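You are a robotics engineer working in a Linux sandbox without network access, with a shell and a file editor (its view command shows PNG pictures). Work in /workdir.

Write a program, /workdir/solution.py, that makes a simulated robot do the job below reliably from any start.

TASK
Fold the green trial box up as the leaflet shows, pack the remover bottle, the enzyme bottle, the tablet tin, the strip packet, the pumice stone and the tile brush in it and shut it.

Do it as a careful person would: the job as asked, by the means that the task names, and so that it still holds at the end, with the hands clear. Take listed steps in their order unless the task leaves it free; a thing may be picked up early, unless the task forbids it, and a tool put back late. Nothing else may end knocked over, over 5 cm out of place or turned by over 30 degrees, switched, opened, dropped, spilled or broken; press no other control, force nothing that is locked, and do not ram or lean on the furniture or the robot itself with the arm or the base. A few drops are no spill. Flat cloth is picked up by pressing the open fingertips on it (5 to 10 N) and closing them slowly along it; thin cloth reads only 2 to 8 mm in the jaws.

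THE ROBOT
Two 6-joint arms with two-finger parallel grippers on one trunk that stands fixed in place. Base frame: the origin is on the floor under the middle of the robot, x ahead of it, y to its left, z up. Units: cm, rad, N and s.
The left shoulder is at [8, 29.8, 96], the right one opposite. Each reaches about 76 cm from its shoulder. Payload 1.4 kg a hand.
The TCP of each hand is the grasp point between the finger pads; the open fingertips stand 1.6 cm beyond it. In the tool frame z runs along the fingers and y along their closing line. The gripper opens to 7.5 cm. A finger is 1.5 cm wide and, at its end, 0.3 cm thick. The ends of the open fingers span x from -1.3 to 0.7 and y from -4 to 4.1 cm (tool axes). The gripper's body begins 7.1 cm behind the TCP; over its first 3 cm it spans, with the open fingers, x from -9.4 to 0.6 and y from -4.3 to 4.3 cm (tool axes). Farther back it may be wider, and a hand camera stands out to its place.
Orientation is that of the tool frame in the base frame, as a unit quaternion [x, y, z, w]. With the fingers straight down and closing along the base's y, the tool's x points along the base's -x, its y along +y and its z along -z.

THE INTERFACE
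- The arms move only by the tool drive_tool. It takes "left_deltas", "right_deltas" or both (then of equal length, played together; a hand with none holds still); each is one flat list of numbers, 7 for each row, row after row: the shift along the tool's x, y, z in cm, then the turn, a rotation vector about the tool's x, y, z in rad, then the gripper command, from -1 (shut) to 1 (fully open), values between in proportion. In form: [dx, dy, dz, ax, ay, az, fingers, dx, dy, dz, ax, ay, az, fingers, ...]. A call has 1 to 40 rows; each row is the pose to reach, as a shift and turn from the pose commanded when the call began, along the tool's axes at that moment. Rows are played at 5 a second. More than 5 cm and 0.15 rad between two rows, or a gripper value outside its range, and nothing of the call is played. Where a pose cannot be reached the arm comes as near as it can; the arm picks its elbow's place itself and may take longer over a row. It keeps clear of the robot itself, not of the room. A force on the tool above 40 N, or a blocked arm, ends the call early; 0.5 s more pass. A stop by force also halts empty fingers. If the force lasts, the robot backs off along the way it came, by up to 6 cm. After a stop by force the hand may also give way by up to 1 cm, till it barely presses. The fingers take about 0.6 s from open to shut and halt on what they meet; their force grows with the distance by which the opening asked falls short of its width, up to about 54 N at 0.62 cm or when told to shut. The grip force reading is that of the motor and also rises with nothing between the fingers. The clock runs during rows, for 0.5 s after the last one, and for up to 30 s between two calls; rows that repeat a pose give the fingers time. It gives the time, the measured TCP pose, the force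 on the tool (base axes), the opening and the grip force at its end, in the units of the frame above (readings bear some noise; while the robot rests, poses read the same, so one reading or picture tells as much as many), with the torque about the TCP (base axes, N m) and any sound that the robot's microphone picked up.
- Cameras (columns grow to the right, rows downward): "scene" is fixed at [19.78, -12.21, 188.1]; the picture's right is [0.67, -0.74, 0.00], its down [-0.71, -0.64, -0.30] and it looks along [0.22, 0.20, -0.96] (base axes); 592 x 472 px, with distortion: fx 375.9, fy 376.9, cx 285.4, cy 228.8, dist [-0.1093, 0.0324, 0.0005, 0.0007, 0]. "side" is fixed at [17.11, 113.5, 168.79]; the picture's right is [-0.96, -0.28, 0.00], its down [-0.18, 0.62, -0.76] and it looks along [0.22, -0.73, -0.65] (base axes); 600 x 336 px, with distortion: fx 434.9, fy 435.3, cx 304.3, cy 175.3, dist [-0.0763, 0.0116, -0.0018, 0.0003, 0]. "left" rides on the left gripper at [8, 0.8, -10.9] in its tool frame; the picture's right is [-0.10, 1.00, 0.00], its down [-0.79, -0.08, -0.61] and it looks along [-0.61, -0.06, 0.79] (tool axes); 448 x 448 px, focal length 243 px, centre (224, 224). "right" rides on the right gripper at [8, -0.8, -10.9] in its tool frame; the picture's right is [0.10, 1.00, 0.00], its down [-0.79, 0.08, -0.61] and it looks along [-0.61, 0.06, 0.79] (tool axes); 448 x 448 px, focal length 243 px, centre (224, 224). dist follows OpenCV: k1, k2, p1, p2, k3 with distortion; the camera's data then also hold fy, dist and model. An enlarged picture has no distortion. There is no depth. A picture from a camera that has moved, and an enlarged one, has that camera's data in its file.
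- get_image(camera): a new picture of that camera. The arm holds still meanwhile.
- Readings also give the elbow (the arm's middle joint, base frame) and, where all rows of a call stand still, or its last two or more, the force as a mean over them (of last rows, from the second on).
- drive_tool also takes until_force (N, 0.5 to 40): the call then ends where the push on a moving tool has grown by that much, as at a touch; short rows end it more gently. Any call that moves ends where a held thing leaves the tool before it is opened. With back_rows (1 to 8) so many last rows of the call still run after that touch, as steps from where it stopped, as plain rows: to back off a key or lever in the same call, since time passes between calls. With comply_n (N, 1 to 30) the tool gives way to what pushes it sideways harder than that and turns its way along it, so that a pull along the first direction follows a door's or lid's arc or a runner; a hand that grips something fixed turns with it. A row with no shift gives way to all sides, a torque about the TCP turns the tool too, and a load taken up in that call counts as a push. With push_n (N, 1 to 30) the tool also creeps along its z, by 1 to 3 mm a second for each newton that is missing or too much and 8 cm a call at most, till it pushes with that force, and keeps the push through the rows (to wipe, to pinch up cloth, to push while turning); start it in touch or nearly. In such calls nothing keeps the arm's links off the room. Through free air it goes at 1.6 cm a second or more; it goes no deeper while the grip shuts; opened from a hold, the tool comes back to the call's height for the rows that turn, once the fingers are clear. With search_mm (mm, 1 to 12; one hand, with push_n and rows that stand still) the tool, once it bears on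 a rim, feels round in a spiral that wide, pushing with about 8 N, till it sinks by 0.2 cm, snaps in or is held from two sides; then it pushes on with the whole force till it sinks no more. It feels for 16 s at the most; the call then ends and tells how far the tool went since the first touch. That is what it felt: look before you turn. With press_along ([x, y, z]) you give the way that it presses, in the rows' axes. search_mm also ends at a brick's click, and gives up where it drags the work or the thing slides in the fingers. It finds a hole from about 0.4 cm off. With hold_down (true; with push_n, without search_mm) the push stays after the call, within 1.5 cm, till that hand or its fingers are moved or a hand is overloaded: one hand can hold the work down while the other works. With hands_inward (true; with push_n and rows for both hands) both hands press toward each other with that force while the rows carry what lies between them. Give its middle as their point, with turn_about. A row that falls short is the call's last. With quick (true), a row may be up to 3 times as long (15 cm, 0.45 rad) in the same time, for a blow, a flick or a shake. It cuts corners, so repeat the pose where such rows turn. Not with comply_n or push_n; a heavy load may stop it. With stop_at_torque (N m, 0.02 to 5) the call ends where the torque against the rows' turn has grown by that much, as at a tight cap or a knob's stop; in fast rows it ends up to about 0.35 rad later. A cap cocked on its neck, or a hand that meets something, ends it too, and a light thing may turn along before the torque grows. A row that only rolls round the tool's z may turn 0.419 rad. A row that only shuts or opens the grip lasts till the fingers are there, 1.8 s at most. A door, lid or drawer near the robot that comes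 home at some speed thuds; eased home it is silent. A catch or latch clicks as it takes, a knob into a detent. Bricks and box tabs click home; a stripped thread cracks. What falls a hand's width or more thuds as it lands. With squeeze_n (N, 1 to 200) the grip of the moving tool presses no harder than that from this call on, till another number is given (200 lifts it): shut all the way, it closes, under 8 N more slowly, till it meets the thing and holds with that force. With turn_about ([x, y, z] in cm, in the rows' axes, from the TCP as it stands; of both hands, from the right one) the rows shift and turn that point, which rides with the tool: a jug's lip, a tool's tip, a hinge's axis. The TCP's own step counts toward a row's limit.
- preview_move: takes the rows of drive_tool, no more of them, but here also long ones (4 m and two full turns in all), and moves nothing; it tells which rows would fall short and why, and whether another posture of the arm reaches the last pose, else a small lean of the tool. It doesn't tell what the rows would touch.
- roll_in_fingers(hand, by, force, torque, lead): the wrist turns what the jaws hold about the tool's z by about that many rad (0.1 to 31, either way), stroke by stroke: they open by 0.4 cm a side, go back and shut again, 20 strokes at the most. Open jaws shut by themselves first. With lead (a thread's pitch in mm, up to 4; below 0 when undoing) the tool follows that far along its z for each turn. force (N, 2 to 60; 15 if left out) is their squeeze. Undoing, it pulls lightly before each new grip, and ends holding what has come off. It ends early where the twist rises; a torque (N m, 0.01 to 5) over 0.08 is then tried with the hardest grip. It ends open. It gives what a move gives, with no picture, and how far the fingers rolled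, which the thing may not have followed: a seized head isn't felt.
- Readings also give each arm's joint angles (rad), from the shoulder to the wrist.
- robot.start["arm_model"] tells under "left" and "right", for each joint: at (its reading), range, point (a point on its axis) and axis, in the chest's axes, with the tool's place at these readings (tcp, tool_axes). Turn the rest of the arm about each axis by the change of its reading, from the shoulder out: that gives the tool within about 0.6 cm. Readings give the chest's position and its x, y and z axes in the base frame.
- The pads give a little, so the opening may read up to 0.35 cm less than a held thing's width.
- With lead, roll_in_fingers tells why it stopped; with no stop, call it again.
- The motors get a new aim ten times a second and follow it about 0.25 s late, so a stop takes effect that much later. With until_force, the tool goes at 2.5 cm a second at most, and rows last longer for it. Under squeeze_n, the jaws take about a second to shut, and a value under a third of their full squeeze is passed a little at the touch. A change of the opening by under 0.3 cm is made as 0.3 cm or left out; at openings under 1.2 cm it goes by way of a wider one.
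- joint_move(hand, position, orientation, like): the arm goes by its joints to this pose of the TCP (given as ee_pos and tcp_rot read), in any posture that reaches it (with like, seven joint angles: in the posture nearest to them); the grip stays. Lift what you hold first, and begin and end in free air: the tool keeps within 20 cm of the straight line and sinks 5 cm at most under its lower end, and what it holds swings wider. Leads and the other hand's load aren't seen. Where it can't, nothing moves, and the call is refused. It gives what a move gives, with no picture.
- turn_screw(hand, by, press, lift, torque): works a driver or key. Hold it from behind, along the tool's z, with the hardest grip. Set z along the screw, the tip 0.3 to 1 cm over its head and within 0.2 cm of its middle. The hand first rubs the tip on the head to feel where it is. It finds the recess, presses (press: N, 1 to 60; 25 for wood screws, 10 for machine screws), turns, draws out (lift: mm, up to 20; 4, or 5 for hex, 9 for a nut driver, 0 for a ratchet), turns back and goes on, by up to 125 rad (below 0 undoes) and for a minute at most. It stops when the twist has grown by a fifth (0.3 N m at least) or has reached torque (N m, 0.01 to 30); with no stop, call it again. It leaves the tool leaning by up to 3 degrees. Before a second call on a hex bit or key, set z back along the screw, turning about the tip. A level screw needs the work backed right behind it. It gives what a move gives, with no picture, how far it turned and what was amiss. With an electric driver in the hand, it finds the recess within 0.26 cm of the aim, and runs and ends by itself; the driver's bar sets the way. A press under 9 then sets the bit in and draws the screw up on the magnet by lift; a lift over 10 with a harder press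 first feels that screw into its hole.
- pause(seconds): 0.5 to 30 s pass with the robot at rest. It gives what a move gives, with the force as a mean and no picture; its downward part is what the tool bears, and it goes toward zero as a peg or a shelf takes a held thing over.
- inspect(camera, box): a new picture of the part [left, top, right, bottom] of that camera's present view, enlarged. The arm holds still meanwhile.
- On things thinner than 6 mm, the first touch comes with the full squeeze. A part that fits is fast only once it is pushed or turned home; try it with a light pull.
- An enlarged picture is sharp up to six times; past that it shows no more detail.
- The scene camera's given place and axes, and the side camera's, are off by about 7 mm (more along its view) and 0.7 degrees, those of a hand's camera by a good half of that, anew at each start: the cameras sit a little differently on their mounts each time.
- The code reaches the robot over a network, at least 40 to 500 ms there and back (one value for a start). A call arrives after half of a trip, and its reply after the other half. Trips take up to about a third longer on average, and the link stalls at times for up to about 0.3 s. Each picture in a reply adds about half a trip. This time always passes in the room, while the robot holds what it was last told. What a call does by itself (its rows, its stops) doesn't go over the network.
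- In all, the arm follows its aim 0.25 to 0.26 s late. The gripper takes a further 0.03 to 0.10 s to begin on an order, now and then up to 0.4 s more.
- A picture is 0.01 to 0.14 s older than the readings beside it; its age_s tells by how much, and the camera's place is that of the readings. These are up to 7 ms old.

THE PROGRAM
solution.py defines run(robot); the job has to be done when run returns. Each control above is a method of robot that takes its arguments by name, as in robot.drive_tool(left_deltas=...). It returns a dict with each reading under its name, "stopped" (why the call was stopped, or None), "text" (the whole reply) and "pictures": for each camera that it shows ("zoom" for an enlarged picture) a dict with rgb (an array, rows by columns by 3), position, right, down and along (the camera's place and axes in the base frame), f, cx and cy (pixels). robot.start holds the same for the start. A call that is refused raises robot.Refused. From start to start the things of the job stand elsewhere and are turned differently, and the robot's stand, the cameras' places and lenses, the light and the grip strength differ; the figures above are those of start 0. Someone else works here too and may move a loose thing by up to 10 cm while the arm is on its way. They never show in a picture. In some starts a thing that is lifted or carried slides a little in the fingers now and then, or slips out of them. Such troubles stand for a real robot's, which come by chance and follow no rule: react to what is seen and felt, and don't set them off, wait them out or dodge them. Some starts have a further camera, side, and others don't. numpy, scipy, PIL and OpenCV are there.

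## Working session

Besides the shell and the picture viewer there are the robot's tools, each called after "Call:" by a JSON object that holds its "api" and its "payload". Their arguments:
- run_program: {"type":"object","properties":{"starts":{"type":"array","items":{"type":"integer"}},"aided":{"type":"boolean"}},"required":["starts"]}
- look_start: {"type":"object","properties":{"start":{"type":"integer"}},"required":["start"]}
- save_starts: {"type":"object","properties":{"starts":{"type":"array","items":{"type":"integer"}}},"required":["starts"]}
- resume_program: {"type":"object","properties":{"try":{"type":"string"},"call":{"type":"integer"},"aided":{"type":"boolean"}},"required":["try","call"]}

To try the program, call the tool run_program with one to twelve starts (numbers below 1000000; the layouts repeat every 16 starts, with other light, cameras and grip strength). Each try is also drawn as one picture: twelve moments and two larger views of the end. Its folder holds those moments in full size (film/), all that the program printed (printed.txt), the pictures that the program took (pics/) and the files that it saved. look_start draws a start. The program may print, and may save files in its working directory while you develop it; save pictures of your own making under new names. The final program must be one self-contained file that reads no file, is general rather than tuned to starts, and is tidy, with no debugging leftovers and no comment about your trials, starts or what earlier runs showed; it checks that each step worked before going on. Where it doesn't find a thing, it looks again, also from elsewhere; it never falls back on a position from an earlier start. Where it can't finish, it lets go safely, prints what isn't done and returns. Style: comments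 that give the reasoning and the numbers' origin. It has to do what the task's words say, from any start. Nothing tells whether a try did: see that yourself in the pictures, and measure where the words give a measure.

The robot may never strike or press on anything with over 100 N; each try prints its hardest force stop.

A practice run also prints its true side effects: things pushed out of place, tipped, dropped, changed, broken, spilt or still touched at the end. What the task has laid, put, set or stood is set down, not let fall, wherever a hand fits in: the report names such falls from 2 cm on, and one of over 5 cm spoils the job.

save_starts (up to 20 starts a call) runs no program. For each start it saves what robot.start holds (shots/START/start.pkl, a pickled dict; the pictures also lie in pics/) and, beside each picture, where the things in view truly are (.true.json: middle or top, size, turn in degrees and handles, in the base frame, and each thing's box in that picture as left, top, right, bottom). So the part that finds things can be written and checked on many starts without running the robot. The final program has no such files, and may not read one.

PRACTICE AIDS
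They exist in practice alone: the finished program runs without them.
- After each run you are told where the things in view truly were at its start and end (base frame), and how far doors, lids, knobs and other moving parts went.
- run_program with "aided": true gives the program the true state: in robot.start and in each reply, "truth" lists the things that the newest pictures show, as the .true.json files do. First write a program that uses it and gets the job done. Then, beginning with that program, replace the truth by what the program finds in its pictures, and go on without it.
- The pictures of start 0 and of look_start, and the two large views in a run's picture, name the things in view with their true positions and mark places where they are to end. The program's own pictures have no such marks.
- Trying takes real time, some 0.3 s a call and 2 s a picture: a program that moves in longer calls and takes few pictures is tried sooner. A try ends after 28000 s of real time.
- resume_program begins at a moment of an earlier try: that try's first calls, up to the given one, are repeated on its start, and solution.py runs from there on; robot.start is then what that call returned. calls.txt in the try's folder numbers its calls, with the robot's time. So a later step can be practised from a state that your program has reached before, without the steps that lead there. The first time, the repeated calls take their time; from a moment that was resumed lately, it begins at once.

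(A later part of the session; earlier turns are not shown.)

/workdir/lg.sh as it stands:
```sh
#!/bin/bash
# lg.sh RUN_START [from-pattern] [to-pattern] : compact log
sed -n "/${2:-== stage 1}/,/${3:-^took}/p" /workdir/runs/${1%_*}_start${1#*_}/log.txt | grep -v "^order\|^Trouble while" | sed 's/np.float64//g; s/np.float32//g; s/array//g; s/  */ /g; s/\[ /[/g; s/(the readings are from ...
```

```bash
cd /workdir && cat job.py && cat fold.py
```

```text
from pack import *

WORK_PLACE, WING_PLACE = (39.3, 0, 3), (39.1, -4.4, 30, {"base": 20})
FLAP_PLACE, PACKING_PLACE = (39.1, 1.6, 5), (40.1, -1.4, 10)


def attempt(rig, what, act, *folds, way=None):
    """Do a step, back off if it goes wrong, and look at what has come of it."""
    log("STEP", what)
    try:
        act()
        observe(rig, *folds, way=way)
    except Trouble as trouble:
        print(f"Trouble while trying to {what}: {trouble}")
        log("TROUBLE", trouble)
        rig.back_off()
        rig.box.angles["base"] = 0
        observe(rig, *folds, way=way)


def persist(rig, what, act, done, *folds, way=None, tries=4):
    for _ in range(tries):
        if done():
            return
        attempt(rig, what, act, *folds, way=way)
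    if not done():
        raise Trouble(f"couldn't {what}")


def crease(rig, name, least, act, *folds, way=None):
    persist(rig, f"fold the {name}", act, lambda: rig.box.angles.get(name, 0) > least, name, *folds, way=way)


def bring_to(rig, place):
    persist(rig, "move the blank", lambda: carry_box(rig, place), lambda: apart(rig.box, place) < 2.2)


def prepare(rig):
    get_bearings(rig)
    for hand in rig.hands.values():
        survey(rig, hand)
    find_items(rig, KINDS)


def stands(rig, s):
    return rig.overbent.get(s) and rig.box.angles[SIDES[s]] > 82


def plan_sides(rig, work, tried):
    """Which side to raise next, and the places that the blank is to pass: each side can be reached only in some places, and only a raised side serves as a handle."""
    box, cleared = rig.box, copy(rig)
    cleared.obstacles = {"leaflet": rig.obstacles["leaflet"]}
    leaflet = Cloud(rig.obstacles["leaflet"])

    def ease(s, place):
        return plan_side(cleared, place, s).score - 4 * sum(side == s and apart(place, other) < 2 for side, other in tried)

    def elsewhere(s):
        handle = Box(*box.p[:2], box.yaw, {**box.angles, SIDES[-s]: 90, ear_name(-s, 1): -35, ear_name(-s, -1): -35})
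        for dx, dy, yaw in product((0, 1, 2.5, 5), (0, -6, -12), (0, 9, 18)):
            place = Box(work.p[0] - s * dx, work.p[1] + dy, work.yaw + rad(yaw), handle.angles)
            if leaflet.gap(place.cloud(), 0) > 0.6 and (carrying := plan_carry(cleared, handle, place)).result:
                yield carrying.score + ease(s, place) - apart(place, work) / 5, place

    flat, options = [s for s in SIDES if not stands(rig, s)], []
    for s in flat:
        if len(flat) == 1:
            options += [(ease(s, box) + 1, s, copy(box))] + [(score, s, place) for score, place in elsewhere(s)]
        elif (here := ease(s, box)) > NO_CHOICE.score:
            options += [(here + score, s, copy(box), place) for score, place in elsewhere(-s)]
    if not options:
        raise Trouble("the sides can't be reached")
    return max(options, key=lambda option: option[0])[1:]


def clear_way(rig, places):
    zone = Cloud(work_zone(rig.box, places))
    for kind in KINDS:
        persist(rig, f"put the {kind.name} aside", lambda: put_aside(rig, kind, zone), lambda: kind.name in rig.items and zone.gap(rig.obstacles[kind.name], 0) > 1.5)


def fold_sides(rig):
    work, tried = rig.station(*WORK_PLACE), []
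    while not all(stands(rig, s) for s in SIDES):
        if len(tried) == 8:
            raise Trouble("the sides don't stay up")
        s, *places = plan_sides(rig, work, tried)
        log("plan", s, [(place.p[:2], round(np.degrees(place.yaw))) for place in (*places, work)])
        tried.append((s, places[0]))
        clear_way(rig, [*places, work])
        if stands(rig, -s):
            bring_to(rig, places[0])
        attempt(rig, f"fold the {SIDES[s]} side", lambda: fold_side(rig, s), SIDES[s], ear_name(s, 1), ear_name(s, -1))
    bring_to(rig, work)


def fold_ears(rig):
    for e, s in product((1, -1), SIDES):
        crease(rig, ear_name(s, e), 70, lambda: fold_ear(rig, s, e), SIDES[s], way=rig.box.R @ [8 * s, -13 * e, -23])


def fold_front(rig):
    for s, name in SIDES.items():
        rig.box.angles[name] = min(rig.box.angles[name], 85)
        persist(rig, f"right the {name} side", lambda: nudge_side(rig, s), lambda: rig.box.angles[name] > 85)
    crease(rig, "front", 38, lambda: raise_front(rig))


def latch_front(rig):
    rig.clicks = 0
    persist(rig, "roll the inner wall over", lambda: roll_over(rig), lambda: rig.clicks > 0 and rig.box.angles["front"] > 80, "front")
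    rig.box.angles.update(LATCHED)


def fold_back(rig):
    crease(rig, "back", 17, lambda: tip_tray(rig))


def fold_lid_edges(rig):
    wings, flap, packing = (rig.station(*place) for place in (WING_PLACE, FLAP_PLACE, PACKING_PLACE))
    for s in SIDES:
        crease(rig, SIDES[s] + " wing", 70, lambda: (shift_box(rig, wings, [flap, packing]), fold_wing(rig, s)))
    crease(rig, "flap", 55, lambda: (shift_box(rig, flap, [packing]), fold_flap(rig)))
    persist(rig, "move the box", lambda: (shift_box(rig, packing), leave_wall(rig)), lambda: not rig.holder and apart(rig.box, packing) < 3, "back")


def pack(rig):
    for _ in range(3):
        for kind in KINDS:
            persist(rig, f"pack the {kind.name}", lambda: put_in(rig, kind), lambda: packed(rig, kind, 1.5))
        view = vantage(rig, free_hands(rig), rig.box.p, -UP, 35)
        for kind in KINDS:
            confirm(rig, view, kind)
        if all(packed(rig, kind, 1.5) for kind in KINDS):
            return
    raise Trouble("the things don't stay in their places")


def shut(rig):
    def closure():
        return rig.box.angles["back"] + rig.box.angles.get("lid", 0)
    persist(rig, "shut the lid", lambda: press_lid(rig) if closure() > 166 else shut_lid(rig), lambda: closure() > 176 and not rig.ajar, "lid", "back", way=rig.box.R @ (U - 0.8 * UP))
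    for hand in rig.hands.values():
        rig.park(hand)


STAGES = [("find the blank and the things", prepare), ("fold the sides up", fold_sides), ("fold the ears in", fold_ears), ("fold the front up", fold_front),
          ("roll the inner wall over", latch_front), ("fold the back up", fold_back), ("fold the wings and the flap in", fold_lid_edges),
          ("pack the things", pack), ("shut the lid", shut)]


def carry_out(rig, stage):
    """Each stage first looks at what is done already, so after a setback it can simply be begun again."""
    try:
        stage(rig)
    except Trouble as trouble:
        print(f"Beginning the stage again: {trouble}")
        log("TROUBLE again", trouble)
        rig.back_off()
        stage(rig)


def run(robot):
    rig = Rig(robot)
    for number, (_, stage) in enumerate(STAGES):
        try:
            carry_out(rig, stage)
        except Exception as trouble:
            print(f"Stopped: {trouble}. Not done: " + ", ".join(name for name, _ in STAGES[number:]) + ".")
            rig.back_off()
            return
    print("The box is folded, packed and shut.")
from things import *

SIDES = {1: "far", -1: "near"}
LATCHED = dict(far=90, near=90, front=90, top=86, inner=94)


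def ramp(out, lean, slant, flip):
    """Tool orientation with one pad facing the box as a ramp; slant leans the hand along the edge, camera first."""
    tilt = turn(np.cross(UP, out), rad(lean))
    return frame(tilt @ turn(out, -flip * rad(slant)) @ -UP, tilt @ out * flip)


def pad_side(R, out):
    """Which finger (the sign of the tool's y) lies toward out."""
    return np.sign(R[:, 1] @ out)


class Arc:
    """A fingertip's way round a crease: angles (degrees) count from out toward over; radii is a table of (angle, radius)."""

    def __init__(self, hinge, out, over, *radii):
        self.hinge, self.out, self.over, self.radii = hinge, out, over, np.array(radii).T

    def ray(self, angle):
        return np.cos(rad(angle)) * self.out + np.sin(rad(angle)) * self.over

    def at(self, angle, beyond=0.0):
        return self.hinge + (np.interp(angle, *self.radii) + beyond) * self.ray(angle)

    def angle(self, place):
        d = place - self.hinge
        return 90 + np.degrees(np.arctan2(-d @ self.out, d @ self.over))


def sweep(rig, finger, arc, goal, force, most, step=14):
    """Push a panel round its crease. Each aim lies just ahead of where the finger has really got to, and the push grows while it lags."""
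    angle, more, stuck = arc.angle(finger.where()), 0.0, 0
    while angle < goal - 3 and stuck < 2:
        aim = min(angle + step, goal)
        rig.move(finger.to(arc.at(aim), force(angle) + more * arc.ray(angle + 90)), rest=1)
        last, angle = angle, arc.angle(finger.where())
        log("    sweep %.0f more %.1f" % (angle, more), finger.where() - arc.at(angle), finger.hand.felt)
        stuck += more >= most and angle < last + 2
        more = np.clip(more + 2.5 * (0.7 - (angle - last) / (aim - last)), -2, most)
    return angle


def raised(box, *stages):
    """Points of the panels that stand off the table, now and at these further stages of folding."""
    points = np.vstack([Box(*box.p[:2], box.yaw, {**box.angles, **stage}).cloud() for stage in ({}, *stages)])
    return points[points[:, 2] > TABLE + 0.7]


def holders(rig, hand, box, spots, force, walls):
    """Ranked ways for this hand to press the box down at one of the spots."""
    def options():
        for azimuth, tilt, spin in product(range(0, 360, 45), (10, 22, 34, 46), (-100, -50, 0, 50, 100)):
            finger = Finger(hand, box, leaning(azimuth, tilt, spin))
            for u, v in spots:
                press = finger.to((u, v, 0.3), force)
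                q = press.joints()
                give = 1 if q is None else np.abs(hand.push(q, press.force)[3:]).max()
                if give < 0.18 and press.place[0] > rig.edge + 1.5:
                    yield (tilt / 40) ** 2 + abs(spin) / 300 + 5 * give, (finger, np.array([u, v, 0.0]), force), [press]
    return Site([*rig.obstacles.values(), walls]).rank(options())


def hold(rig, finger, spot, force):
    rig.go(finger.to(spot + 5 * UP))
    rig.move(finger.to(spot + UP), finger.to(spot + 0.2 * UP, rows=3), finger.to(spot + 0.2 * UP, force, 4))
    rig.holder, finger.spot = finger, spot
    log("  hold", finger.hand.name, spot, finger.where() - spot, finger.hand.felt)
    if finger.hand.felt[2] < 0.4 * -force[2]:
        finger.hand.astray = True
        raise Trouble(f"the {finger.hand.name} hand doesn't bear on the box")


def let_go(rig):
    if rig.holder:
        finger, rig.holder = rig.holder, None
        place = finger.where()
        rig.move(finger.to(place, rows=3), finger.to(place + 6 * UP))


def with_holder(rig, what, hand, workers, spots, force, walls):
    """The best of these ways for one hand to work while the other holds the box down, which it then does."""
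    if rig.holder and rig.holder.hand is hand.other and cdist([rig.holder.spot[:2]], spots).min() < 3:
        choice = pair(workers, [Choice(rig.holder, 0, 9, hand.other.body_now())])
        if choice.margin > 0:
            return chosen(choice, what)[0]
    let_go(rig)
    worker, holder = chosen(pair(workers, holders(rig, hand.other, rig.box, spots, force, walls)), what)
    hold(rig, *holder)
    return worker


def approach(rig, waypoint, *folds):
    """Go to the start of a step and take a last look from there: the plan holds only while the box is about where it was."""
    rig.go(waypoint)
    posture = waypoint.hand.goal
    if observe(rig, *folds) > 2.5:
        raise Trouble("the box has been moved")
    if not np.array_equal(posture, waypoint.hand.goal):
        rig.go(waypoint)


def touch_down(rig, finger, place):
    """Set a fingertip on the table, which tells its true level; returns the force to keep it there, none if the table ends short of it.

    The joints' friction makes it land up to 1 cm off: then it hops once.
    """
    for _ in range(2):
        rig.move(finger.to(place + UP), finger.to(place - 0.2 * UP, rows=4), finger.to(place - 0.2 * UP, -3 * UP, 2))
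        miss = finger.where() - place
        log("  down", miss, "level", round(finger.level, 2))
        if finger.level + miss[2] < -0.9:
            finger.level, finger.trim = -0.3, np.zeros(3)
            rig.move(finger.to(place + UP), finger.to(place, rows=4))
            return 0
        finger.level += min(miss[2], 1)
        if np.linalg.norm(miss[:2]) < 0.65:
            break
        finger.trim = -0.5 * miss * (U + V)
        rig.move(finger.to(place + 2 * UP))
    finger.trim = np.zeros(3)
    return 3


def stroke(finger, arc, radius, angle, push, lift, ease, down=3):
    """Waypoints that lift a flat panel by a fingertip's friction on its cut edge, and let it spring back; the forces are eased to that share at the top."""
    def edge(share, push=0.0, lift=0.0, rows=1, beyond=0.0):
        return finger.to(arc.hinge + (radius + beyond) * arc.ray(share * angle), lift * UP - push * arc.out, rows)
    return [edge(0, 0.3 * push, -down, 3), edge(0, push, -down, 4), edge(0, push, -down), edge(0, push, 0, 2), edge(0.4, push, lift, 7),
            edge(1, ease * push, ease * lift, 7), edge(1, ease * push, ease * lift, 2), edge(1, rows=5, beyond=1.5)]


def pry(rig, finger, arc, radius, *how):
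    down = touch_down(rig, finger, arc.hinge + (radius + (1.15, 1.15, 1.5, 0.9, 1.8)[rig.strokes % 5]) * arc.out)
    rig.strokes += 1
    rig.move(*stroke(finger, arc, radius, *how, down))
    peek("pried")


def side_arc(hinge, out):
    return Arc(hinge, out, UP, (0, 4.95), (22, 4.75), (55, 4.6), (80, 4.1), (140, 4.2))


def side_workers(rig, hand, box, s):
    out = s * U

    def options():
        for v, slant, flip, lean in product((7, 3.5, 0, -3.5, -7), (0, 15, 30, 42), (1, -1), (18, 12)):
            finger, arc = Finger(hand, box, ramp(out, lean, slant, flip), 7.5), side_arc(10.15 * out + v * V, out)
            landing = finger.to(arc.at(0, 1.2) - 0.2 * UP, -3 * UP)
            if landing.joints() is not None:
                pushing = stroke(finger, arc, 5.15, 34, 16, 5.5, 0.85)
                over = [finger.to(arc.at(a), push * arc.ray(a + 90)) for a, push in ((60, 4.5), (100, 4.5), (148, 12))]
                off_table = np.clip(rig.edge + 2 - landing.place[0], 0, 2)
                cost = hand.hardness(landing.joints()) / 3 + (18 - lean) / 6 + 5 * off_table
                yield cost, (finger, arc), [landing, pushing[2], *pushing[4:6], *over]
    return Site(rig.obstacles.values(), [raised(box)]).rank(options())


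def plan_side(rig, box, s):
    name, best = SIDES[s], NO_CHOICE
    walls = raised(box, {name: 60}, {name: 100}, {name: 135})
    for hand in rig.hands.values():
        workers = side_workers(rig, hand, box, s)
        if workers:
            spots = [(-s * u, -hand.side * v) for u in (2, 6) for v in (6, 2, -2)]
            best = max(best, pair(workers, holders(rig, hand.other, box, spots, 8 * s * U - 21 * UP, walls),
                                  lambda worker, holder: abs(worker[1].hinge[1] - holder[1][1]) / 6), key=lambda c: c.score)
    return best


def overbend(rig, finger, arc, again):
    def bent(push, rows):
        return finger.to(arc.at(148), push * arc.ray(238), rows)
    if again:
        for _ in range(3):
            rig.move(bent(14, 5), bent(14, 27), finger.to(arc.at(130), 3 * arc.ray(220), 5))
        return
    for push in (12, 15, 18):
        rig.move(bent(push, 5))
        log("  overbent", push, round(arc.angle(finger.where())), finger.where() - arc.at(148), finger.hand.felt)
        if arc.angle(finger.where()) > 145:
            break
    if arc.angle(finger.where()) < 168:
        rig.pause(10)


def fold_side(rig, s):
    name, out = SIDES[s], s * U
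    (finger, arc), holder = chosen(plan_side(rig, rig.box, s), f"raise the {name} side")
    log("side", finger.hand.name, arc.hinge, finger.R[:, 0], finger.R[:, 2])
    hold(rig, *holder)
    hover, rig.strokes = finger.to(arc.at(0, 1) + 5.5 * UP), 0
    approach(rig, hover)
    while (angle := rig.box.angles.get(name, 0)) < 13:
        if rig.strokes == 6:
            raise Trouble(f"the {name} side slips off the finger")
        pry(rig, finger, arc, 5.15, 34, 16 + 0.4 * rig.strokes, 5.5, 0.85)
        approach(rig, hover, name)
    if angle < 45:
        under = angle - 11
        rig.move(finger.to(arc.at(under, 1.2), rows=4), finger.to(arc.at(under), rows=4), finger.to(arc.at(under), -6 * out, 3),
                 *(finger.to(arc.at(under + a), -push * out + 2 * UP, 3) for a, push in ((8, 7), (18, 7), (30, 4.5))))
    else:
        rig.move(finger.to(arc.at(angle - 22, 2)), finger.to(arc.at(angle - 5), 3 * arc.ray(angle + 90), 4))
    log("  engaged", round(arc.angle(finger.where())), finger.where() - arc.hinge, finger.hand.felt)
    if arc.angle(finger.where()) > angle + 50:
        rig.box.angles[name] = 0
        raise Trouble(f"the finger missed the {name} side")
    if sweep(rig, finger, arc, 132, lambda a: 4 * arc.ray(a + 90) - np.interp(a, (30, 60), (3, 0)) * arc.ray(a), 5) > 120:
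        again, rig.overbent[s] = s in rig.overbent, False
        overbend(rig, finger, arc, again)
        rig.overbent[s] = True
        peek("overbent", name)
    rig.move(*(finger.to(arc.at(a), rows=2) for a in np.arange(min(arc.angle(finger.where()) - 10, 135), 60, -15)), finger.to(arc.hinge + 3 * out + 8 * UP))
    rig.box.angles.update({name: 90, ear_name(s, 1): -25, ear_name(s, -1): -25})
    let_go(rig)


def plan_carry(rig, box, target):
    def options():
        for hand, s, v, slant, flip in product(rig.hands.values(), SIDES, (-3, 0, 3, 6), (0, 20), (1, -1)):
            R, grip = ramp(s * U, 0, slant, flip), np.array([10.15 * s, v, 3.4])
            here, there = Finger(hand, box, R, 4.0, (0, 0, 0)), Finger(hand, target, R, 4.0, (0, 0, 0))
            if box.angles.get(SIDES[s], 0) > 70:
                yield abs(v - 5) / 6 + slant / 50, (here, there, grip, s), [here.to(grip + 0.5 * s * U), here.to(grip + 5 * UP), there.to(grip), there.to(grip + 5 * UP)]
    return Site(rig.obstacles.values()).choose(options())


def carry_box(rig, target):
    """Slide the blank to another place by one of its raised sides."""
    box = rig.box
    here, there, grip, s = chosen(plan_carry(rig, box, target), "move the blank")
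    free = grip + 0.3 * s * U
    rig.park(here.hand.other)
    approach(rig, here.to(free + 5 * UP))
    rig.move(here.to(free), here.to(grip, width=0, rows=5), rest=3)
    log("  gripped", here.hand.name, grip, here.hand.width)
    if here.hand.width < 0.08:
        raise Trouble("the fingers missed the side")
    grip[1] = here.where()[1]
    rig.move(there.to(grip + 0.2 * UP, width=0), there.to(grip, width=0), speed=5)
    rig.move(there.to(grip + (grip - there.where()) * (U + V), width=0, rows=3))
    log("  carried", there.where() - grip)
    box.place(*target.p[:2], target.yaw)
    rig.move(there.to(free, rows=4), there.to(free + 5 * UP))


def overhang(R, side, direction):
    """How far a fingertip stands out from its pad's end in a level direction, and how much farther the finger does for each cm above."""
    edges = np.array([(x, side * y, -1) for x in (-1, 0) for y in (0, 0.27)]) @ R.T
    corners = np.array([(x, side * y, 0) for x in (-0.75, 0.75) for y in (0, 0.3)]) @ R.T
    return (corners @ direction).max(), max(0, (edges @ direction / np.maximum(edges[:, 2], 0.1)).max())


def ear_name(s, e):
    return SIDES[s] + (" back ear" if e > 0 else " front ear")


def fold_ear(rig, s, e):
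    box, out, name, hand = rig.box, s * U, ear_name(s, e), rig.left if e > 0 else rig.right
    hinge = np.array([s * (10.15 + 1.8 / np.tan(rad(box.angles[SIDES[s]]))), 8.8 * e, 1.8])
    arc, start = Arc(hinge, e * V, -out, (0, 4.2), (60, 4.2), (100, 3.8)), -66

    def reach(finger, angle):
        tip, slope = overhang(finger.R, pad_side(finger.R, out), arc.ray(angle + 90))
        return tip + 3.2 * slope, slope

    def place(finger, angle):
        return arc.at(angle) - reach(finger, angle)[0] * arc.ray(angle + 90)

    def options():
        for lean, slant, flip, twist in product((0, 8), (0, 15, 30), (1, -1), (-20, 0, 20)):
            R = turn(UP, rad(twist)) @ ramp(out, lean, slant, flip)
            finger = Finger(hand, box, R, 7.5, (-0.1, 3.75 * pad_side(R, out), TIP))
            cost = sum(reach(finger, a)[0] for a in (0, 0, 0, 25, 50, 100, 155)) / 2 + 15 * max(reach(finger, a)[1] for a in (15, 40))
            yield cost, finger, [finger.to(place(finger, start) + 4.5 * UP), *(finger.to(place(finger, a)) for a in (start, 45, 100, 155))]
    walls = raised(box, {name: 90})
    finger = with_holder(rig, f"fold the {name}", hand, Site(rig.obstacles.values(), [walls]).rank(options()), [(0, -14 * e), (-4, -14 * e)], -12 * UP, walls)
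    log("ear", name, finger.R[:, 0], finger.R[:, 2], [round(reach(finger, a)[1], 2) for a in (0, 15, 40)])
    approach(rig, finger.to(place(finger, start) + 4.5 * UP))
    rig.move(finger.to(place(finger, start) + 4.5 * UP), finger.to(place(finger, start), rows=7), rest=1)
    if finger.where()[2] > 3:
        raise Trouble(f"the finger has landed on the {name}")
    box.angles[name] = 40
    rig.move(*(finger.to(place(finger, a), arc.ray(a + 90)) for a in np.linspace(start + 20, 155, 11)), rest=12)
    log("  at", finger.where() - place(finger, 155), hand.felt)
    peek("held", name)
    reached = min(arc.angle(finger.where()), 150)
    rig.move(*(finger.to(place(finger, a)) for a in np.linspace(reached - 15, reached / 2, 4)), finger.to(place(finger, reached / 2 - 5) + 5.5 * UP))
    box.angles.update({name: 0.56 * reached, SIDES[s]: 85})


def nudge_side(rig, s):
    """Folding its ears leaves a side leaning out, where the crease's friction keeps it: push it upright till the ears meet the floor."""
    box, out, hand = rig.box, s * U, rig.right

    def options():
        for v, lean, slant, flip in product((-6, -3, 0, 3, 6), (5, -8, -20), (0, 15, 30), (1, -1)):
            R = ramp(out, lean, slant, flip)
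            finger, place = Finger(hand, box, R, 5.0, (0, 2.5 * pad_side(R, out), TIP)), (10.3 + 0.03 * max(-lean, 0)) * out + v * V + 3.4 * UP
            path = [finger.to(place + 2.8 * out + 4 * UP), finger.to(place + 2.8 * out), finger.to(place, -3 * out)]
            yield slant / 30 + abs(lean - 5) / 20, (finger, place), path
    finger, place = with_holder(rig, f"right the {SIDES[s]} side", hand, Site(rig.obstacles.values(), [raised(box)]).rank(options()), [(0, 4)], -16 * UP, raised(box))
    approach(rig, finger.to(place + 2.8 * out + 4 * UP))
    rig.move(finger.to(place + 2.8 * out), finger.to(place, -3 * out, 5), rest=4)
    log("  nudged", finger.where() - place)
    peek("nudged", SIDES[s])
    rig.move(finger.to(place + 2.5 * out, rows=4), finger.to(place + 2.5 * out + 4 * UP))
    box.angles[SIDES[s]] = 88


def raise_front(rig):
    """Pry the blank's front end off the table, slide a pad under it as a ramp, and lift it upright."""
    box, hand = rig.box, rig.right

    def options():
        for u, slant, flip, lean in product((0, -2.5, 2.5), (0, 15, 30), (1, -1), (45, 38)):
            steep, flat = (Finger(hand, box, ramp(-V, a, slant, flip), 7.5) for a in (18, lean))
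            arc = Arc(np.array([u, -9.15, 0]), -V, UP, (0, 7.4))
            edge = arc.at(0, 3.74)
            q = steep.to(edge).joints()
            if q is not None:
                path = [steep.to(edge - 1.3 * V), steep.to(edge, 12 * V), flat.to(edge - V), *(flat.to(arc.at(a)) for a in (0, 45, 95))]
                yield hand.hardness(q) / 3 + (45 - lean) / 7 + slant / 30, (steep, flat, arc, edge), path
    steep, flat, arc, edge = with_holder(rig, "raise the front", hand, Site(rig.obstacles.values(), [raised(box)]).rank(options()),
                                         [(u, 4) for u in (-3, 0, 3)], -6 * V - 20 * UP, raised(box, {"front": 45}, {"front": 90}))
    log("front", edge, flat.R[:, 0], flat.R[:, 2])
    rig.strokes = 0
    for push in (12, 13.5, 15):
        approach(rig, steep.to(edge - V + 4 * UP), "front")
        if box.angles["front"] < 16:
            pry(rig, steep, arc, 11.14, 38, push, 4, 0.9)
        flat.level = steep.level
        rig.move(flat.to(edge - 1.2 * V + UP), flat.to(edge - V, -3 * UP, 4))
        flat.level += np.clip(flat.where()[2], -1, 1)
        rig.move(flat.to(edge + 0.1 * UP, rows=3), flat.to(arc.at(0) + 0.3 * UP, 3.6 * V + 1.6 * UP, 8))
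        log("  under", flat.where() - arc.at(0), hand.felt)
        if flat.where()[1] > edge[1] + 1.5:
            break
        rig.move(flat.to(edge - V + 0.3 * UP, rows=6), flat.to(edge - 2 * V + 3 * UP))
    else:
        raise Trouble("the finger doesn't get under the front")
    rig.move(*(flat.to(arc.at(a), 3 * arc.ray(a + 90)) for a in range(15, 88, 12)), rest=14)
    log("  up", flat.where() - arc.at(87))
    peek("held", "front")
    rig.move(*(flat.to(arc.at(a)) for a in (75, 60, 45)), flat.to(arc.at(35, 5)))
    box.angles.update(front=46, top=11)


def roll_over(rig):
    box, hand = rig.box, rig.right
    arc, start = Arc(-9.15 * V, -V, UP, (0, 9.7)), min(box.angles["front"], 50) - 18
    course = [(*arc.at(a)[1:], 3, 20, (a - 50) / 20 * arc.ray(a + 90)) for a in (start, 65, 90)]
    course += [(-7.6, 9.3, 5, 15, (0, 2.5, -2)), (-6.2, 8.2, 6, 8, (0, 1, -4)), (-5.5, 6.8, 5.6, 4, (0, 0, -5)), (-5.3, 5.4, 5, 0, (0, -1, -6)),
               (-5.4, 4.0, 4.3, 0, (0, -1, -6)), (-5.6, 2.5, 3.9, 0, (0, 0, -6)), (-5.7, 1.1, 3.8, -3, (0, 0, -4)), (-7.0, 1.2, 2.9, -10, (0, 0, -2)),
               (-8.4, 1.2, 1.25, -15, (0, 0, 0))]

    def options():
        for u, slant, flip in product((0, -2), (0, 12, 24), (1, -1)):
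            finger = Finger(hand, box, ramp(-V, 0, slant, flip))

            def to(v, z, width, lean, force=(0, 0, 0), rows=3, u=u, finger=finger, slant=slant, flip=flip):
                return finger.to((u, v, z), force, rows, ramp(-V, lean, slant, flip), width, (-0.1, pad_side(finger.R, V) * width / 2, TIP))
            yield abs(u) / 4 + slant / 24, to, [to(*c) for c in course[1::2]]
    to = with_holder(rig, "roll the inner wall over", hand, Site(rig.obstacles.values()).rank(options()), [(u, v) for u in (-3, 0, 3) for v in (4, 7.5)],
                     -16 * UP, raised(box, {"front": 90}, {"front": 90, "top": 90}))
    approach(rig, to(*arc.at(start, 3)[1:], 3, 20))
    rig.clicks, tips = 0, Finger(hand, box, np.eye(3), 0.0, (0, 0, TIP))
    rig.move(*(to(*c) for c in course), rest=4)
    log("  shut", tips.where(), hand.width, hand.felt, rig.clicks)
    box.angles.update(LATCHED)
    peek("shut", "front", "top", "inner")
    rig.move(to(-8.4, 1.0, 1.25, -15, -16 * UP), to(-8.4, 1.0, 1.6, -15, -12 * UP), rest=3)
    log("  drag", tips.where(), hand.width, hand.felt, rig.clicks)
    rig.move(to(-8.3, 1.0, 1.95, -15, -5 * UP), to(-8.0, 1.2, 2.8, -12), rest=3)
    rig.move(to(-7.4, 1.4, 2.8, 0), to(-7.4, 7.2, 2.8, 0), to(-8.55, 7.2, 0, 0), to(-8.55, 6.0, 0, 0))
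    v = -17.1 - tips.where()[1]
    rig.move(to(v, 5.6, 0, 0, -16 * UP, 5), rest=4)
    log("  pressed", tips.where(), hand.felt, rig.clicks)
    rig.move(to(v, 5.6, 0, 0), to(v, 9, 0, 0))
```

```bash
cd /workdir && cat pack.py && W=170 ./lg.sh 070_128 | head -90
```

```text
from lid import *

GRIP_HEIGHT = 0.7


class Grasp:
    """A way to take a thing by its long sides and to set it down elsewhere. Taken with a lean, it rolls square to the pads."""

    def __init__(self, hand, kind, source, target, slant, flip, lean, offset):
        self.hand, self.width, self.lean = hand, kind.size[1], lean
        self.square, R = ramp(V, 0, slant, flip), ramp(V, lean, slant, flip)
        point = lowest(self.square, 0) * [1, 0, 1] if slant else (-0.1, 0, TIP)
        self.taker, self.putter = Finger(hand, source, R, 0.0, point), Finger(hand, target, self.square, 0.0, point)
        self.spot = np.array([offset, 0, self.height(0.6)])

    def height(self, play):
        return max(GRIP_HEIGHT, 0.35 + np.sin(rad(abs(self.lean))) * (self.width + play + 0.6) / 2)

    def take(self, above=0.0, play=None, rows=1):
        width = 0.0 if play is None else min(self.width + play, 7.5)
        return self.taker.to((self.spot[0], 0, self.height(play or 0.6) + above), rows=rows, width=width)

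    def put(self, above=0.0, play=None, force=(0, 0, 0), rows=1):
        return self.putter.to(self.spot + above * UP, force, rows, width=0.0 if play is None else self.width + play)


def turned(place, angle):
    other = copy(place)
    other.yaw, other.R = place.yaw + angle, place.R @ turn(UP, angle)
    return other


def in_box(rig, item):
    return np.abs(rig.box.local(item.p)[:2]).max() < 9.2


def others(rig, kind):
    return [cloud for name, cloud in rig.obstacles.items() if name != kind.name]


def plan_item(rig, kind, item, target):
    yaws, offsets = (np.radians(range(0, 180, 20)), [0]) if kind.solids is TIN else ([0], (0, 1.5, -1.5))
    slants, leans, play = (0, 15, -15, 30, 42), (0, 10, -10) + (20, -20) * (kind.solids is not TIN), 1.2 if in_box(rig, item) else 2.4

    def options():
        for hand, yaw, slant, flip, way, lean, offset in product(rig.hands.values(), yaws, slants, (1, -1), (0, np.pi), leans, offsets):
            g = Grasp(hand, kind, turned(item, yaw), turned(target, way), slant, flip, lean, offset)
            swing = abs(wrap(g.putter.frame.yaw - g.taker.frame.yaw))
            cost = abs(slant) / 30 + (lean / 12) ** 2 + abs(offset) / 2 + swing / 15
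            yield cost, (g, play), [g.take(0, play), g.take(), g.take(6, play), g.put(0, 0.6), g.put(8, 0.6)]
    return Site([cloud for cloud in others(rig, kind) if np.abs(rig.box.local(cloud.mean(0))[:2]).max() > 9.2], [raised(rig.box)]).choose(options())


def shove(rig, kind, target):
    """Slide a thing that can't be taken where it lies to a better place, with the shut fingertips."""
    item = rig.items[kind.name]
    around, points = others(rig, kind) + [rig.box.cloud()], block(kind.size) @ item.R.T
    free, ways = Cloud(*around), [(length, turn(UP, rad(a)) @ U) for length in (5, 9) for a in range(0, 360, 30)]
    for length, way in sorted(ways, key=lambda w: w[0] + abs(np.linalg.norm(item.p + w[0] * w[1] - [12, np.sign(item.p[1]) * 28, TABLE]) - 32)):
        there = Frame(*(item.p + length * way)[:2], item.yaw)
        room = min(free.gap(item.p + t * way + points, 0) for t in (length / 2, length))
        if there.p[0] < rig.edge + 4 or room < 1.5 or plan_item(rig, kind, there, target).margin < 0.8:
            continue
        ahead = np.abs(points @ cross(UP, way)) < 1.2
        start = item.p - TABLE * UP + ((points[ahead] @ way).min() - 1.2) * way + 0.8 * UP

        def options():
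            for hand, azimuth, tilt, spin in product(rig.hands.values(), range(0, 360, 30), (10, 25, 37, 48), range(-180, 180, 30)):
                finger = Finger(hand, Frame(), leaning(azimuth, tilt, spin))
                path = [finger.to(start + 5 * UP), finger.to(start), finger.to(start + (length + 1) * way), finger.to(start + length * way + 5 * UP)]
                yield tilt / 20, path, path
        choice = Site(around, [rig.obstacles[kind.name]]).choose(options())
        if choice.margin > -0.3:
            path = chosen(choice, f"slide the {kind.name}")
            rig.go(path[0])
            rig.move(*path[1:], speed=6)
            return note_item(rig, kind, there)


def look_at_item(rig, view, kind):
    """Find a thing again near where it was, in a hand's view from above; if it isn't there, its place is forgotten."""
    item, box = rig.items.pop(kind.name), rig.box
    del rig.obstacles[kind.name]
    for plate in box.plates():
        normal = cross(plate[1] - plate[0], plate[2] - plate[1])
        if (box.local(view.p) - plate[0]) @ normal * ((box.local(item.p + UP) - plate[0]) @ normal) < 0:
            view.hide([plate @ box.R.T + box.p])
    inside = item.p[2] > TABLE + 0.1 or in_box(rig, item)
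    share = TUMBLED_SHARE if kind.name in rig.tumbled else 1
    for reach, most, least in ((2, 20, 0.35 if inside else 0.7), (12, 180, share * (0.55 if inside else 0.68))):
        score, found = spot_item(view, any_way_up(rig, kind), item, reach, most, vacancy(rig) if reach > 2 else None, inside)
        log("  item", kind.name, round(score, 2), item.local(found.p)[:2], round(np.degrees(wrap(found.yaw - item.yaw))))
        peek("item", view, kind, found)
        if score > least:
            note_item(rig, kind, cap_first(view, found) if kind.solids is BOTTLE and not inside else found)
            return True
    return False


def confirm(rig, view, kind):
    """See that a thing still lies where it was put; glare or a finger may hide it, so look from other sides too."""
    item = rig.items[kind.name]
    for way in (None, 0.4 * U - UP, -UP, -0.4 * V - UP):
        view = view if way is None else vantage(rig, free_hands(rig), item.p, rig.box.R @ way, 26)
        if view:
            note_item(rig, kind, item)
            if look_at_item(rig, view, kind):
                return


def pick_up(rig, kind, target):
    """Plan, go above the thing and look; plan anew if it lies elsewhere by then."""
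    for _ in range(4):
        if kind.name not in rig.items:
            for hand in rig.hands.values():
                rig.park(hand)
            find_items(rig, [kind])
        item = rig.items[kind.name]
        choice = plan_item(rig, kind, item, target)
        if choice.margin < -0.5 and not in_box(rig, item):
            shove(rig, kind, target)
            item = rig.items[kind.name]
            choice = plan_item(rig, kind, item, target)
        g, play = chosen(choice, f"take the {kind.name}")
        log("grasp", g.hand.name, g.taker.R[:, 2], g.spot)
        rig.park(g.hand.other)
        rig.go(g.take(7 if in_box(rig, item) else 5, play))
        if not look_at_item(rig, rig.look(g.hand.name), kind):
            continue
        found = rig.items[kind.name]
        if np.linalg.norm(found.p - item.p) > 2 or abs(wrap(found.yaw - item.yaw)) > 0.3:
            continue
        g.taker.frame = turned(found, g.taker.frame.yaw - item.yaw)
        rig.move(g.take(2.2, play))
        g.taker.trim = (g.spot - g.taker.where()) * (U + V)
        rig.move(g.take(0, play), g.take(0, 0.6, 3), g.take(rows=2), rest=5, squeeze_n=25)
        log("  took", g.hand.width, g.taker.where() - g.spot, g.taker.trim)
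        for width in kind.size[1:3 if kind.name in rig.tumbled else 2]:
            if abs(g.hand.width - width) < 0.7:
                g.width = width
                return g
        rig.move(g.take(0, play, 3), g.take(7, play), squeeze_n=200)
    raise Trouble(f"the {kind.name} can't be taken")


def set_down(rig, g):
    rig.move(g.put(3))
    g.putter.trim = (g.spot - g.putter.where()) * (U + V)
    rig.move(g.put(1.2), g.put(-0.2, None, -2 * UP, 4), rest=3)
    log("  set", g.hand.width, g.putter.where() - g.spot, g.putter.trim, g.hand.felt)
    g.hand.load = None
    rig.move(g.put(0, 0.6, rows=3), g.put(0, 0.6, rows=2), g.put(8, 0.6), squeeze_n=200)


def transfer(rig, kind, target):
    """Take a thing to the place that target() gives, and see where it has come to lie."""
    g = pick_up(rig, kind, target())
    hand, source, way = g.hand, rig.items[kind.name], g.putter.frame.yaw - target().yaw
    held = np.r_[g.taker.where()[0], g.spot[1:]]
    hand.load = (block(kind.size) - held) @ g.square + g.taker.point
    del rig.obstacles[kind.name]
    rig.laid.discard(kind.name)
    try:
        rig.move(g.take(7 if in_box(rig, source) else 5))
        g.spot = held
        rig.go(g.put(7 if in_box(rig, target()) else 5))
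        if in_box(rig, target()):
            posture, shift = hand.goal, observe(rig)
            g.putter.frame = turned(target(), way)
            if shift > 1.5 or not np.array_equal(posture, hand.goal):
                approach(rig, g.put(7))
                g.putter.frame = turned(target(), way)
        if abs(hand.width - g.width) > 0.8:
            raise Trouble(f"the {kind.name} has slipped")
        set_down(rig, g)
    except Trouble:
        p, R = hand.now()
        along = R @ g.square.T @ U
        note_item(rig, kind, Frame(*p[:2], np.arctan2(along[1], along[0])))
        if hand.load is not None and abs(hand.width - g.width) < 0.8 and "left the tool" not in str(rig.reply["stopped"]):
            del rig.obstacles[kind.name]
            g.putter.frame = g.taker.frame
            try:
                rig.go(g.put(7))
                set_down(rig, g)
            finally:
                note_item(rig, kind, source)
        else:
            rig.tumbled.add(kind.name)
        raise
    rig.laid.add(kind.name)
    note_item(rig, kind, g.putter.frame)
    confirm(rig, rig.look(hand.name), kind)


def packing_place(box, kind):
    place = Frame(*box.at(*kind.spot, 0)[:2], box.yaw + np.arctan2(-kind.across[0], kind.across[1]))
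    place.p[2] += CARD
    return place


def packed(rig, kind, play):
    """Whether a thing lies within play (cm) of its place, and clear of where the wings and the flap come down."""
    item = rig.items.get(kind.name)
    if item is None or kind.name not in rig.laid:
        return False
    u, v, _ = rig.box.local(np.vstack(kind.solids) @ item.R.T + item.p).T
    return np.linalg.norm(rig.box.local(item.p)[:2] - kind.spot) < play and np.abs(u).max() < 9.45 and v.min() > -7.85


def work_zone(box, stations):
    """Points that the blank passes over on its way to these stations, and that the hands need round it there."""
    flat = np.vstack(list(PANEL_CLOUDS.values()))[::2]
    room = np.vstack([block((42, 24, 0))[::2], block((14, 8, 0))[::2] - 23 * V])
    places = [Frame(*(box.p + t * (s.p - box.p))[:2], box.yaw + t * wrap(s.yaw - box.yaw)) for s in stations for t in np.linspace(0, 1, 7)]
    return np.vstack([flat @ place.R.T + place.p for place in places] + [room @ s.R.T + s.p for s in stations])


def put_aside(rig, kind, zone):
    """Take a thing to the nearest vacant place outside the zone from which it is easily taken again."""
    if kind.name not in rig.items:
        return find_items(rig, [kind])
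    item, around = rig.items[kind.name], Cloud(*(cloud * [1, 1, 0] for cloud in others(rig, kind)))
    places = [Frame(x, y, item.yaw + yaw) for x in np.arange(max(min(item.p[0], rig.box.p[0] - 8), 26), 62, 3) for y in range(-57, 58, 3) for yaw in (0, np.pi / 2)]

    def handy(place):
        points = block((*kind.size[:2], 0))[::2] @ place.R.T + place.p
        return zone.gap(points, 0) > 3.5 and around.gap(points * [1, 1, 0], 0) > 3.5 and plan_item(rig, kind, place, place).score > -0.3
    places.sort(key=lambda place: np.linalg.norm(place.p - item.p) + abs(place.yaw - item.yaw))
    place = max(islice(filter(handy, places), 6), key=lambda place: min(plan_item(rig, kind, item, place).margin, 0.5), default=None)
    if place is None:
        raise Trouble(f"there is no room to put the {kind.name} aside")
    log("aside", kind.name, item.p[:2], place.p[:2])
    transfer(rig, kind, lambda: place)


def put_in(rig, kind):
    item = rig.items.get(kind.name)
    if item and not in_box(rig, item) and plan_item(rig, kind, item, packing_place(rig.box, kind)).margin < -0.5:
        put_aside(rig, kind, Cloud(block((36, 50, 0)) @ rig.box.R.T + rig.box.at(0, 8, 0)))
    transfer(rig, kind, lambda: packing_place(rig.box, kind))
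STEP == stage 1 @66 t154 21:20
plan -1 [(([41.44, 8.82]), -28), (([39.67, -0.43]), 12), (([39.67, -0.43]), 3)]
STEP put the enzyme bottle aside @66 t154 21:32
aside enzyme bottle [40.75 -23.1 ] [48.44 -33. ]
PLAN take the enzyme bottle 0.0 3.9
grasp right [0. 0. -1.] [0. 0. 0.7]
 item enzyme bottle 0.87 [-0.05 0.2 ] -1
 took 4.18 [0.38 0.25 0.15] [0.41 0.24 -0. ]
 set 4.18 [-0.24 0.03 0.05] [0.19 -0.13 -0. ] [-0.18 1. 6.11]
 item enzyme bottle 0.89 [-0.2 -0. ] 2
 observe 0 ['scene', 'left'] 218 [1. 1.] [0.08 0.07] inf [-0.03 -0.11] 0.0
 [78 t214] est [41.41 8.71] -27.8 {} err None TRUE 
STEP put the pumice stone aside @78 t214 21:34
aside pumice stone [31.11 33.22] [46.11 48. ]
PLAN take the pumice stone 0.0 4.3
grasp left [0. 0. -1.] [0. 0. 0.7]
 item pumice stone 0.95 [-0.27 0.03] 1
 took 3.36 [-0.38 0.2 -0.19] [-0.4 0.23 -0. ]
 set 3.36 [0.08 0.04 -0.31] [-0.26 0.1 -0. ] [-0.62 0.27 5.18]
 item pumice stone 0.96 [0.1 -0. ] 0
 observe 0 ['scene', 'left'] 223 [1. 1.] [0.07 0.07] inf [-0.01 0.06] 0.2
 [91 t252] est [41.4 8.77] -27.6 {} err None TRUE 
STEP fold the near side @91 t252 21:35
PLAN raise the near side -7.3 1.6
side left [-10.15 7. 0. ] [0. -1. -0.] [0.31 0. -0.95]
 hold right [6. -2. 0.] [-0.69 -0.37 -0.2 ] [5.2 -5.72 23.03]
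 observe 0 ['scene', 'left'] 158 [1. 1.] [0.07 0.07] inf [-0.17 -0.04] -0.1
 [96 t272] est [41.23 8.73] -27.7 {} err None TRUE 
 down [-0.87 -0.21 0.01] level 0.0
 down [-0.58 -0.09 -0.06] level 0.01
STOP stopped in row 14 (right hand): the force on the tool passed its limit at 40 N  [] [('left', ([0.2, 0.9, 1. ]), (6.7), (9.2)), ('right', ([-0.6, -1.1, 1.2]), (6.7), 
TROUBLE stopped in row 14 (right hand): the force on the tool passed its limit at 40 N 
realign [1. 43. -17. 19. 29. 2.]
realign [-1. -7. -3. 12. 17. 0.]
 observe 0 ['scene', 'left'] 219 [0.99 1. ] [0.08 0.08] 14.5 [0.88 0.07] -2.6
 [108 t304] est [42.1 8.8] -30.3 {'near': 0, 'nBE': -7, 'nFE': -3} err None TRUE 
plan 1 [(([42.1, 8.8]), -30), (([44.67, -6.43]), 3), (([39.67, -0.43]), 3)]
STEP put the enzyme bottle aside @108 t304 21:42
aside enzyme bottle [48.24 -33.01] [49.1 -39. ]
PLAN take the enzyme bottle 0.0 4.0
grasp right [0. 0. -1.] [0. 0. 0.7]
 item enzyme bottle 0.0 [0.03 1.12] 27
 item enzyme bottle 0.88 [-1.5 -5.65] 0
PLAN take the enzyme bottle 0.0 5.5
grasp right [0. 0. -1.] [0. 0. 0.7]
 item enzyme bottle 0.87 [-0.15 -0.1 ] -1
 took 4.16 [0.18 -0.04 -0.03] [0.2 -0.22 -0. ]
 set 4.16 [-0.14 -0.03 -0.05] [0.16 0.04 -0. ] [0.09 -0.33 6.28]
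 item enzyme bottle 0.88 [-0.1 -0. ] 0
 observe 0 ['scene', 'left'] 224 [0.99 1. ] [0.08 0.07] inf [-0.06 -0.13] 0.0
 [122 t363] est [42.05 8.67] -30.3 {} err None TRUE 
STEP fold the far side @122 t363 21:44
PLAN raise the far side -3.1 1.4
side right [10.15 0. 0. ] [-0.21 -0.74 -0.64] [-0.23 0.67 -0.71]
 hold left [-6. 6. 0.] [-0.38 0.13 0.05] [-7. 7.18 28.52]
 observe 0 ['scene', 'right'] 201 [1. 1.] [0.07 0.08] inf [-0.01 -0.15] 0.3
 [127 t378] est [42.03 8.52] -29.9 {} err None TRUE 
 down [-0.28 -0.31 -0.19] level 0.0
 observe 0 ['scene', 'right'] 209 [1. 1.] [0.07 0.08] 6.7 [-0.02 -0. ] 0.1
 [132 t393] est [42.02 8.52] -29.9 {'far': 6} err None TRUE 
 down [-0.11 -0.26 0. ] level -0.19
 observe 0 ['scene', 'right'] 202 [1. 0.99] [0.09 0.08] 40.0 [-0.05 -0.01] -0.2
 [137 t407] est [41.97 8.51] -30.1 {'far': 52} err None TRUE 
 engaged 55 [2.31 -0.12 3.32] [3.13 -0.3 -1.14]
 sweep 78 more 0.0 [-0.04 -0.1 -0.2 ] [5.2 -1.3 -2.7]
 sweep 83 more -2.0 [-0.02 -0.11 -0.16] [4. 0.1 -2.6]
 sweep 89 more -1.0 [-0.01 -0.08 -0.24] [4.8 -1.4 -1.8]
 sweep 98 more -0.3 [0.04 -0.17 -0.32] [6.3 -1.3 -1.7]
 sweep 105 more -0.2 [0.1 -0.15 -0.35] [6.2 -1.4 0.2]
 sweep 117 more 0.2 [0.18 -0.18 -0.34] [6.1 -0.7 -0.8]
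 sweep 123 more -0.2 [0.24 -0.18 -0.36] [5.5 -1.7 0.6]
 sweep 129 more 0.5 [0.21 -0.23 -0.26] [6.5 -1.1 0.8]
 overbent 12 145 [0.43 -0.47 -0.07] [4.89 -5.73 13.42]
 observe 0 ['scene', 'left', 'right'] 317 [0.99 1. 0.83] [0.07 0.07] 65.6 [-0.03 -0.02] -0.2
 [153 t442] est [41.94 8.49] -30.3 {'far': 88, 'fBE': -13, 'fFE': -24} err None TRUE 
plan -1 [(([44.67, -12.43]), 3), (([39.67, -0.43]), 3)]
STEP put the remover bottle aside @153 t442 21:48
aside remover bottle [63.3 -25.75] [48.94 -48. ]
PLAN take the remover bottle -1.0 2.7
grasp right [0.5 0. -0.87] [0. 0. 0.7]
 item remover bottle 0.92 [0.35 0.1 ] 1
 took 4.16 [0.28 0.04 -0.08] [0.37 0.23 -0. ]
 set 4.16 [-0.1 0.08 -0.14] [0.71 -0.13 -0. ] [-3.48 -0.1 9.21]
 item remover bottle 0.88 [-0.15 -0.1 ] 0
 observe 0 ['scene', 'left'] 238 [0.96 1. ] [0.09 0.07] inf [0.04 0.09] -0.0
 [166 t504] est [41.98 8.58] -30.3 {} err None TRUE 
STEP put the enzyme bottle aside @166 t504 21:49
aside enzyme bottle [49. -39.] [36.98 -48. ]
PLAN take the enzyme bottle -0.1 1.8
grasp right [0. 0. -1.] [0. 0. 0.7]
```

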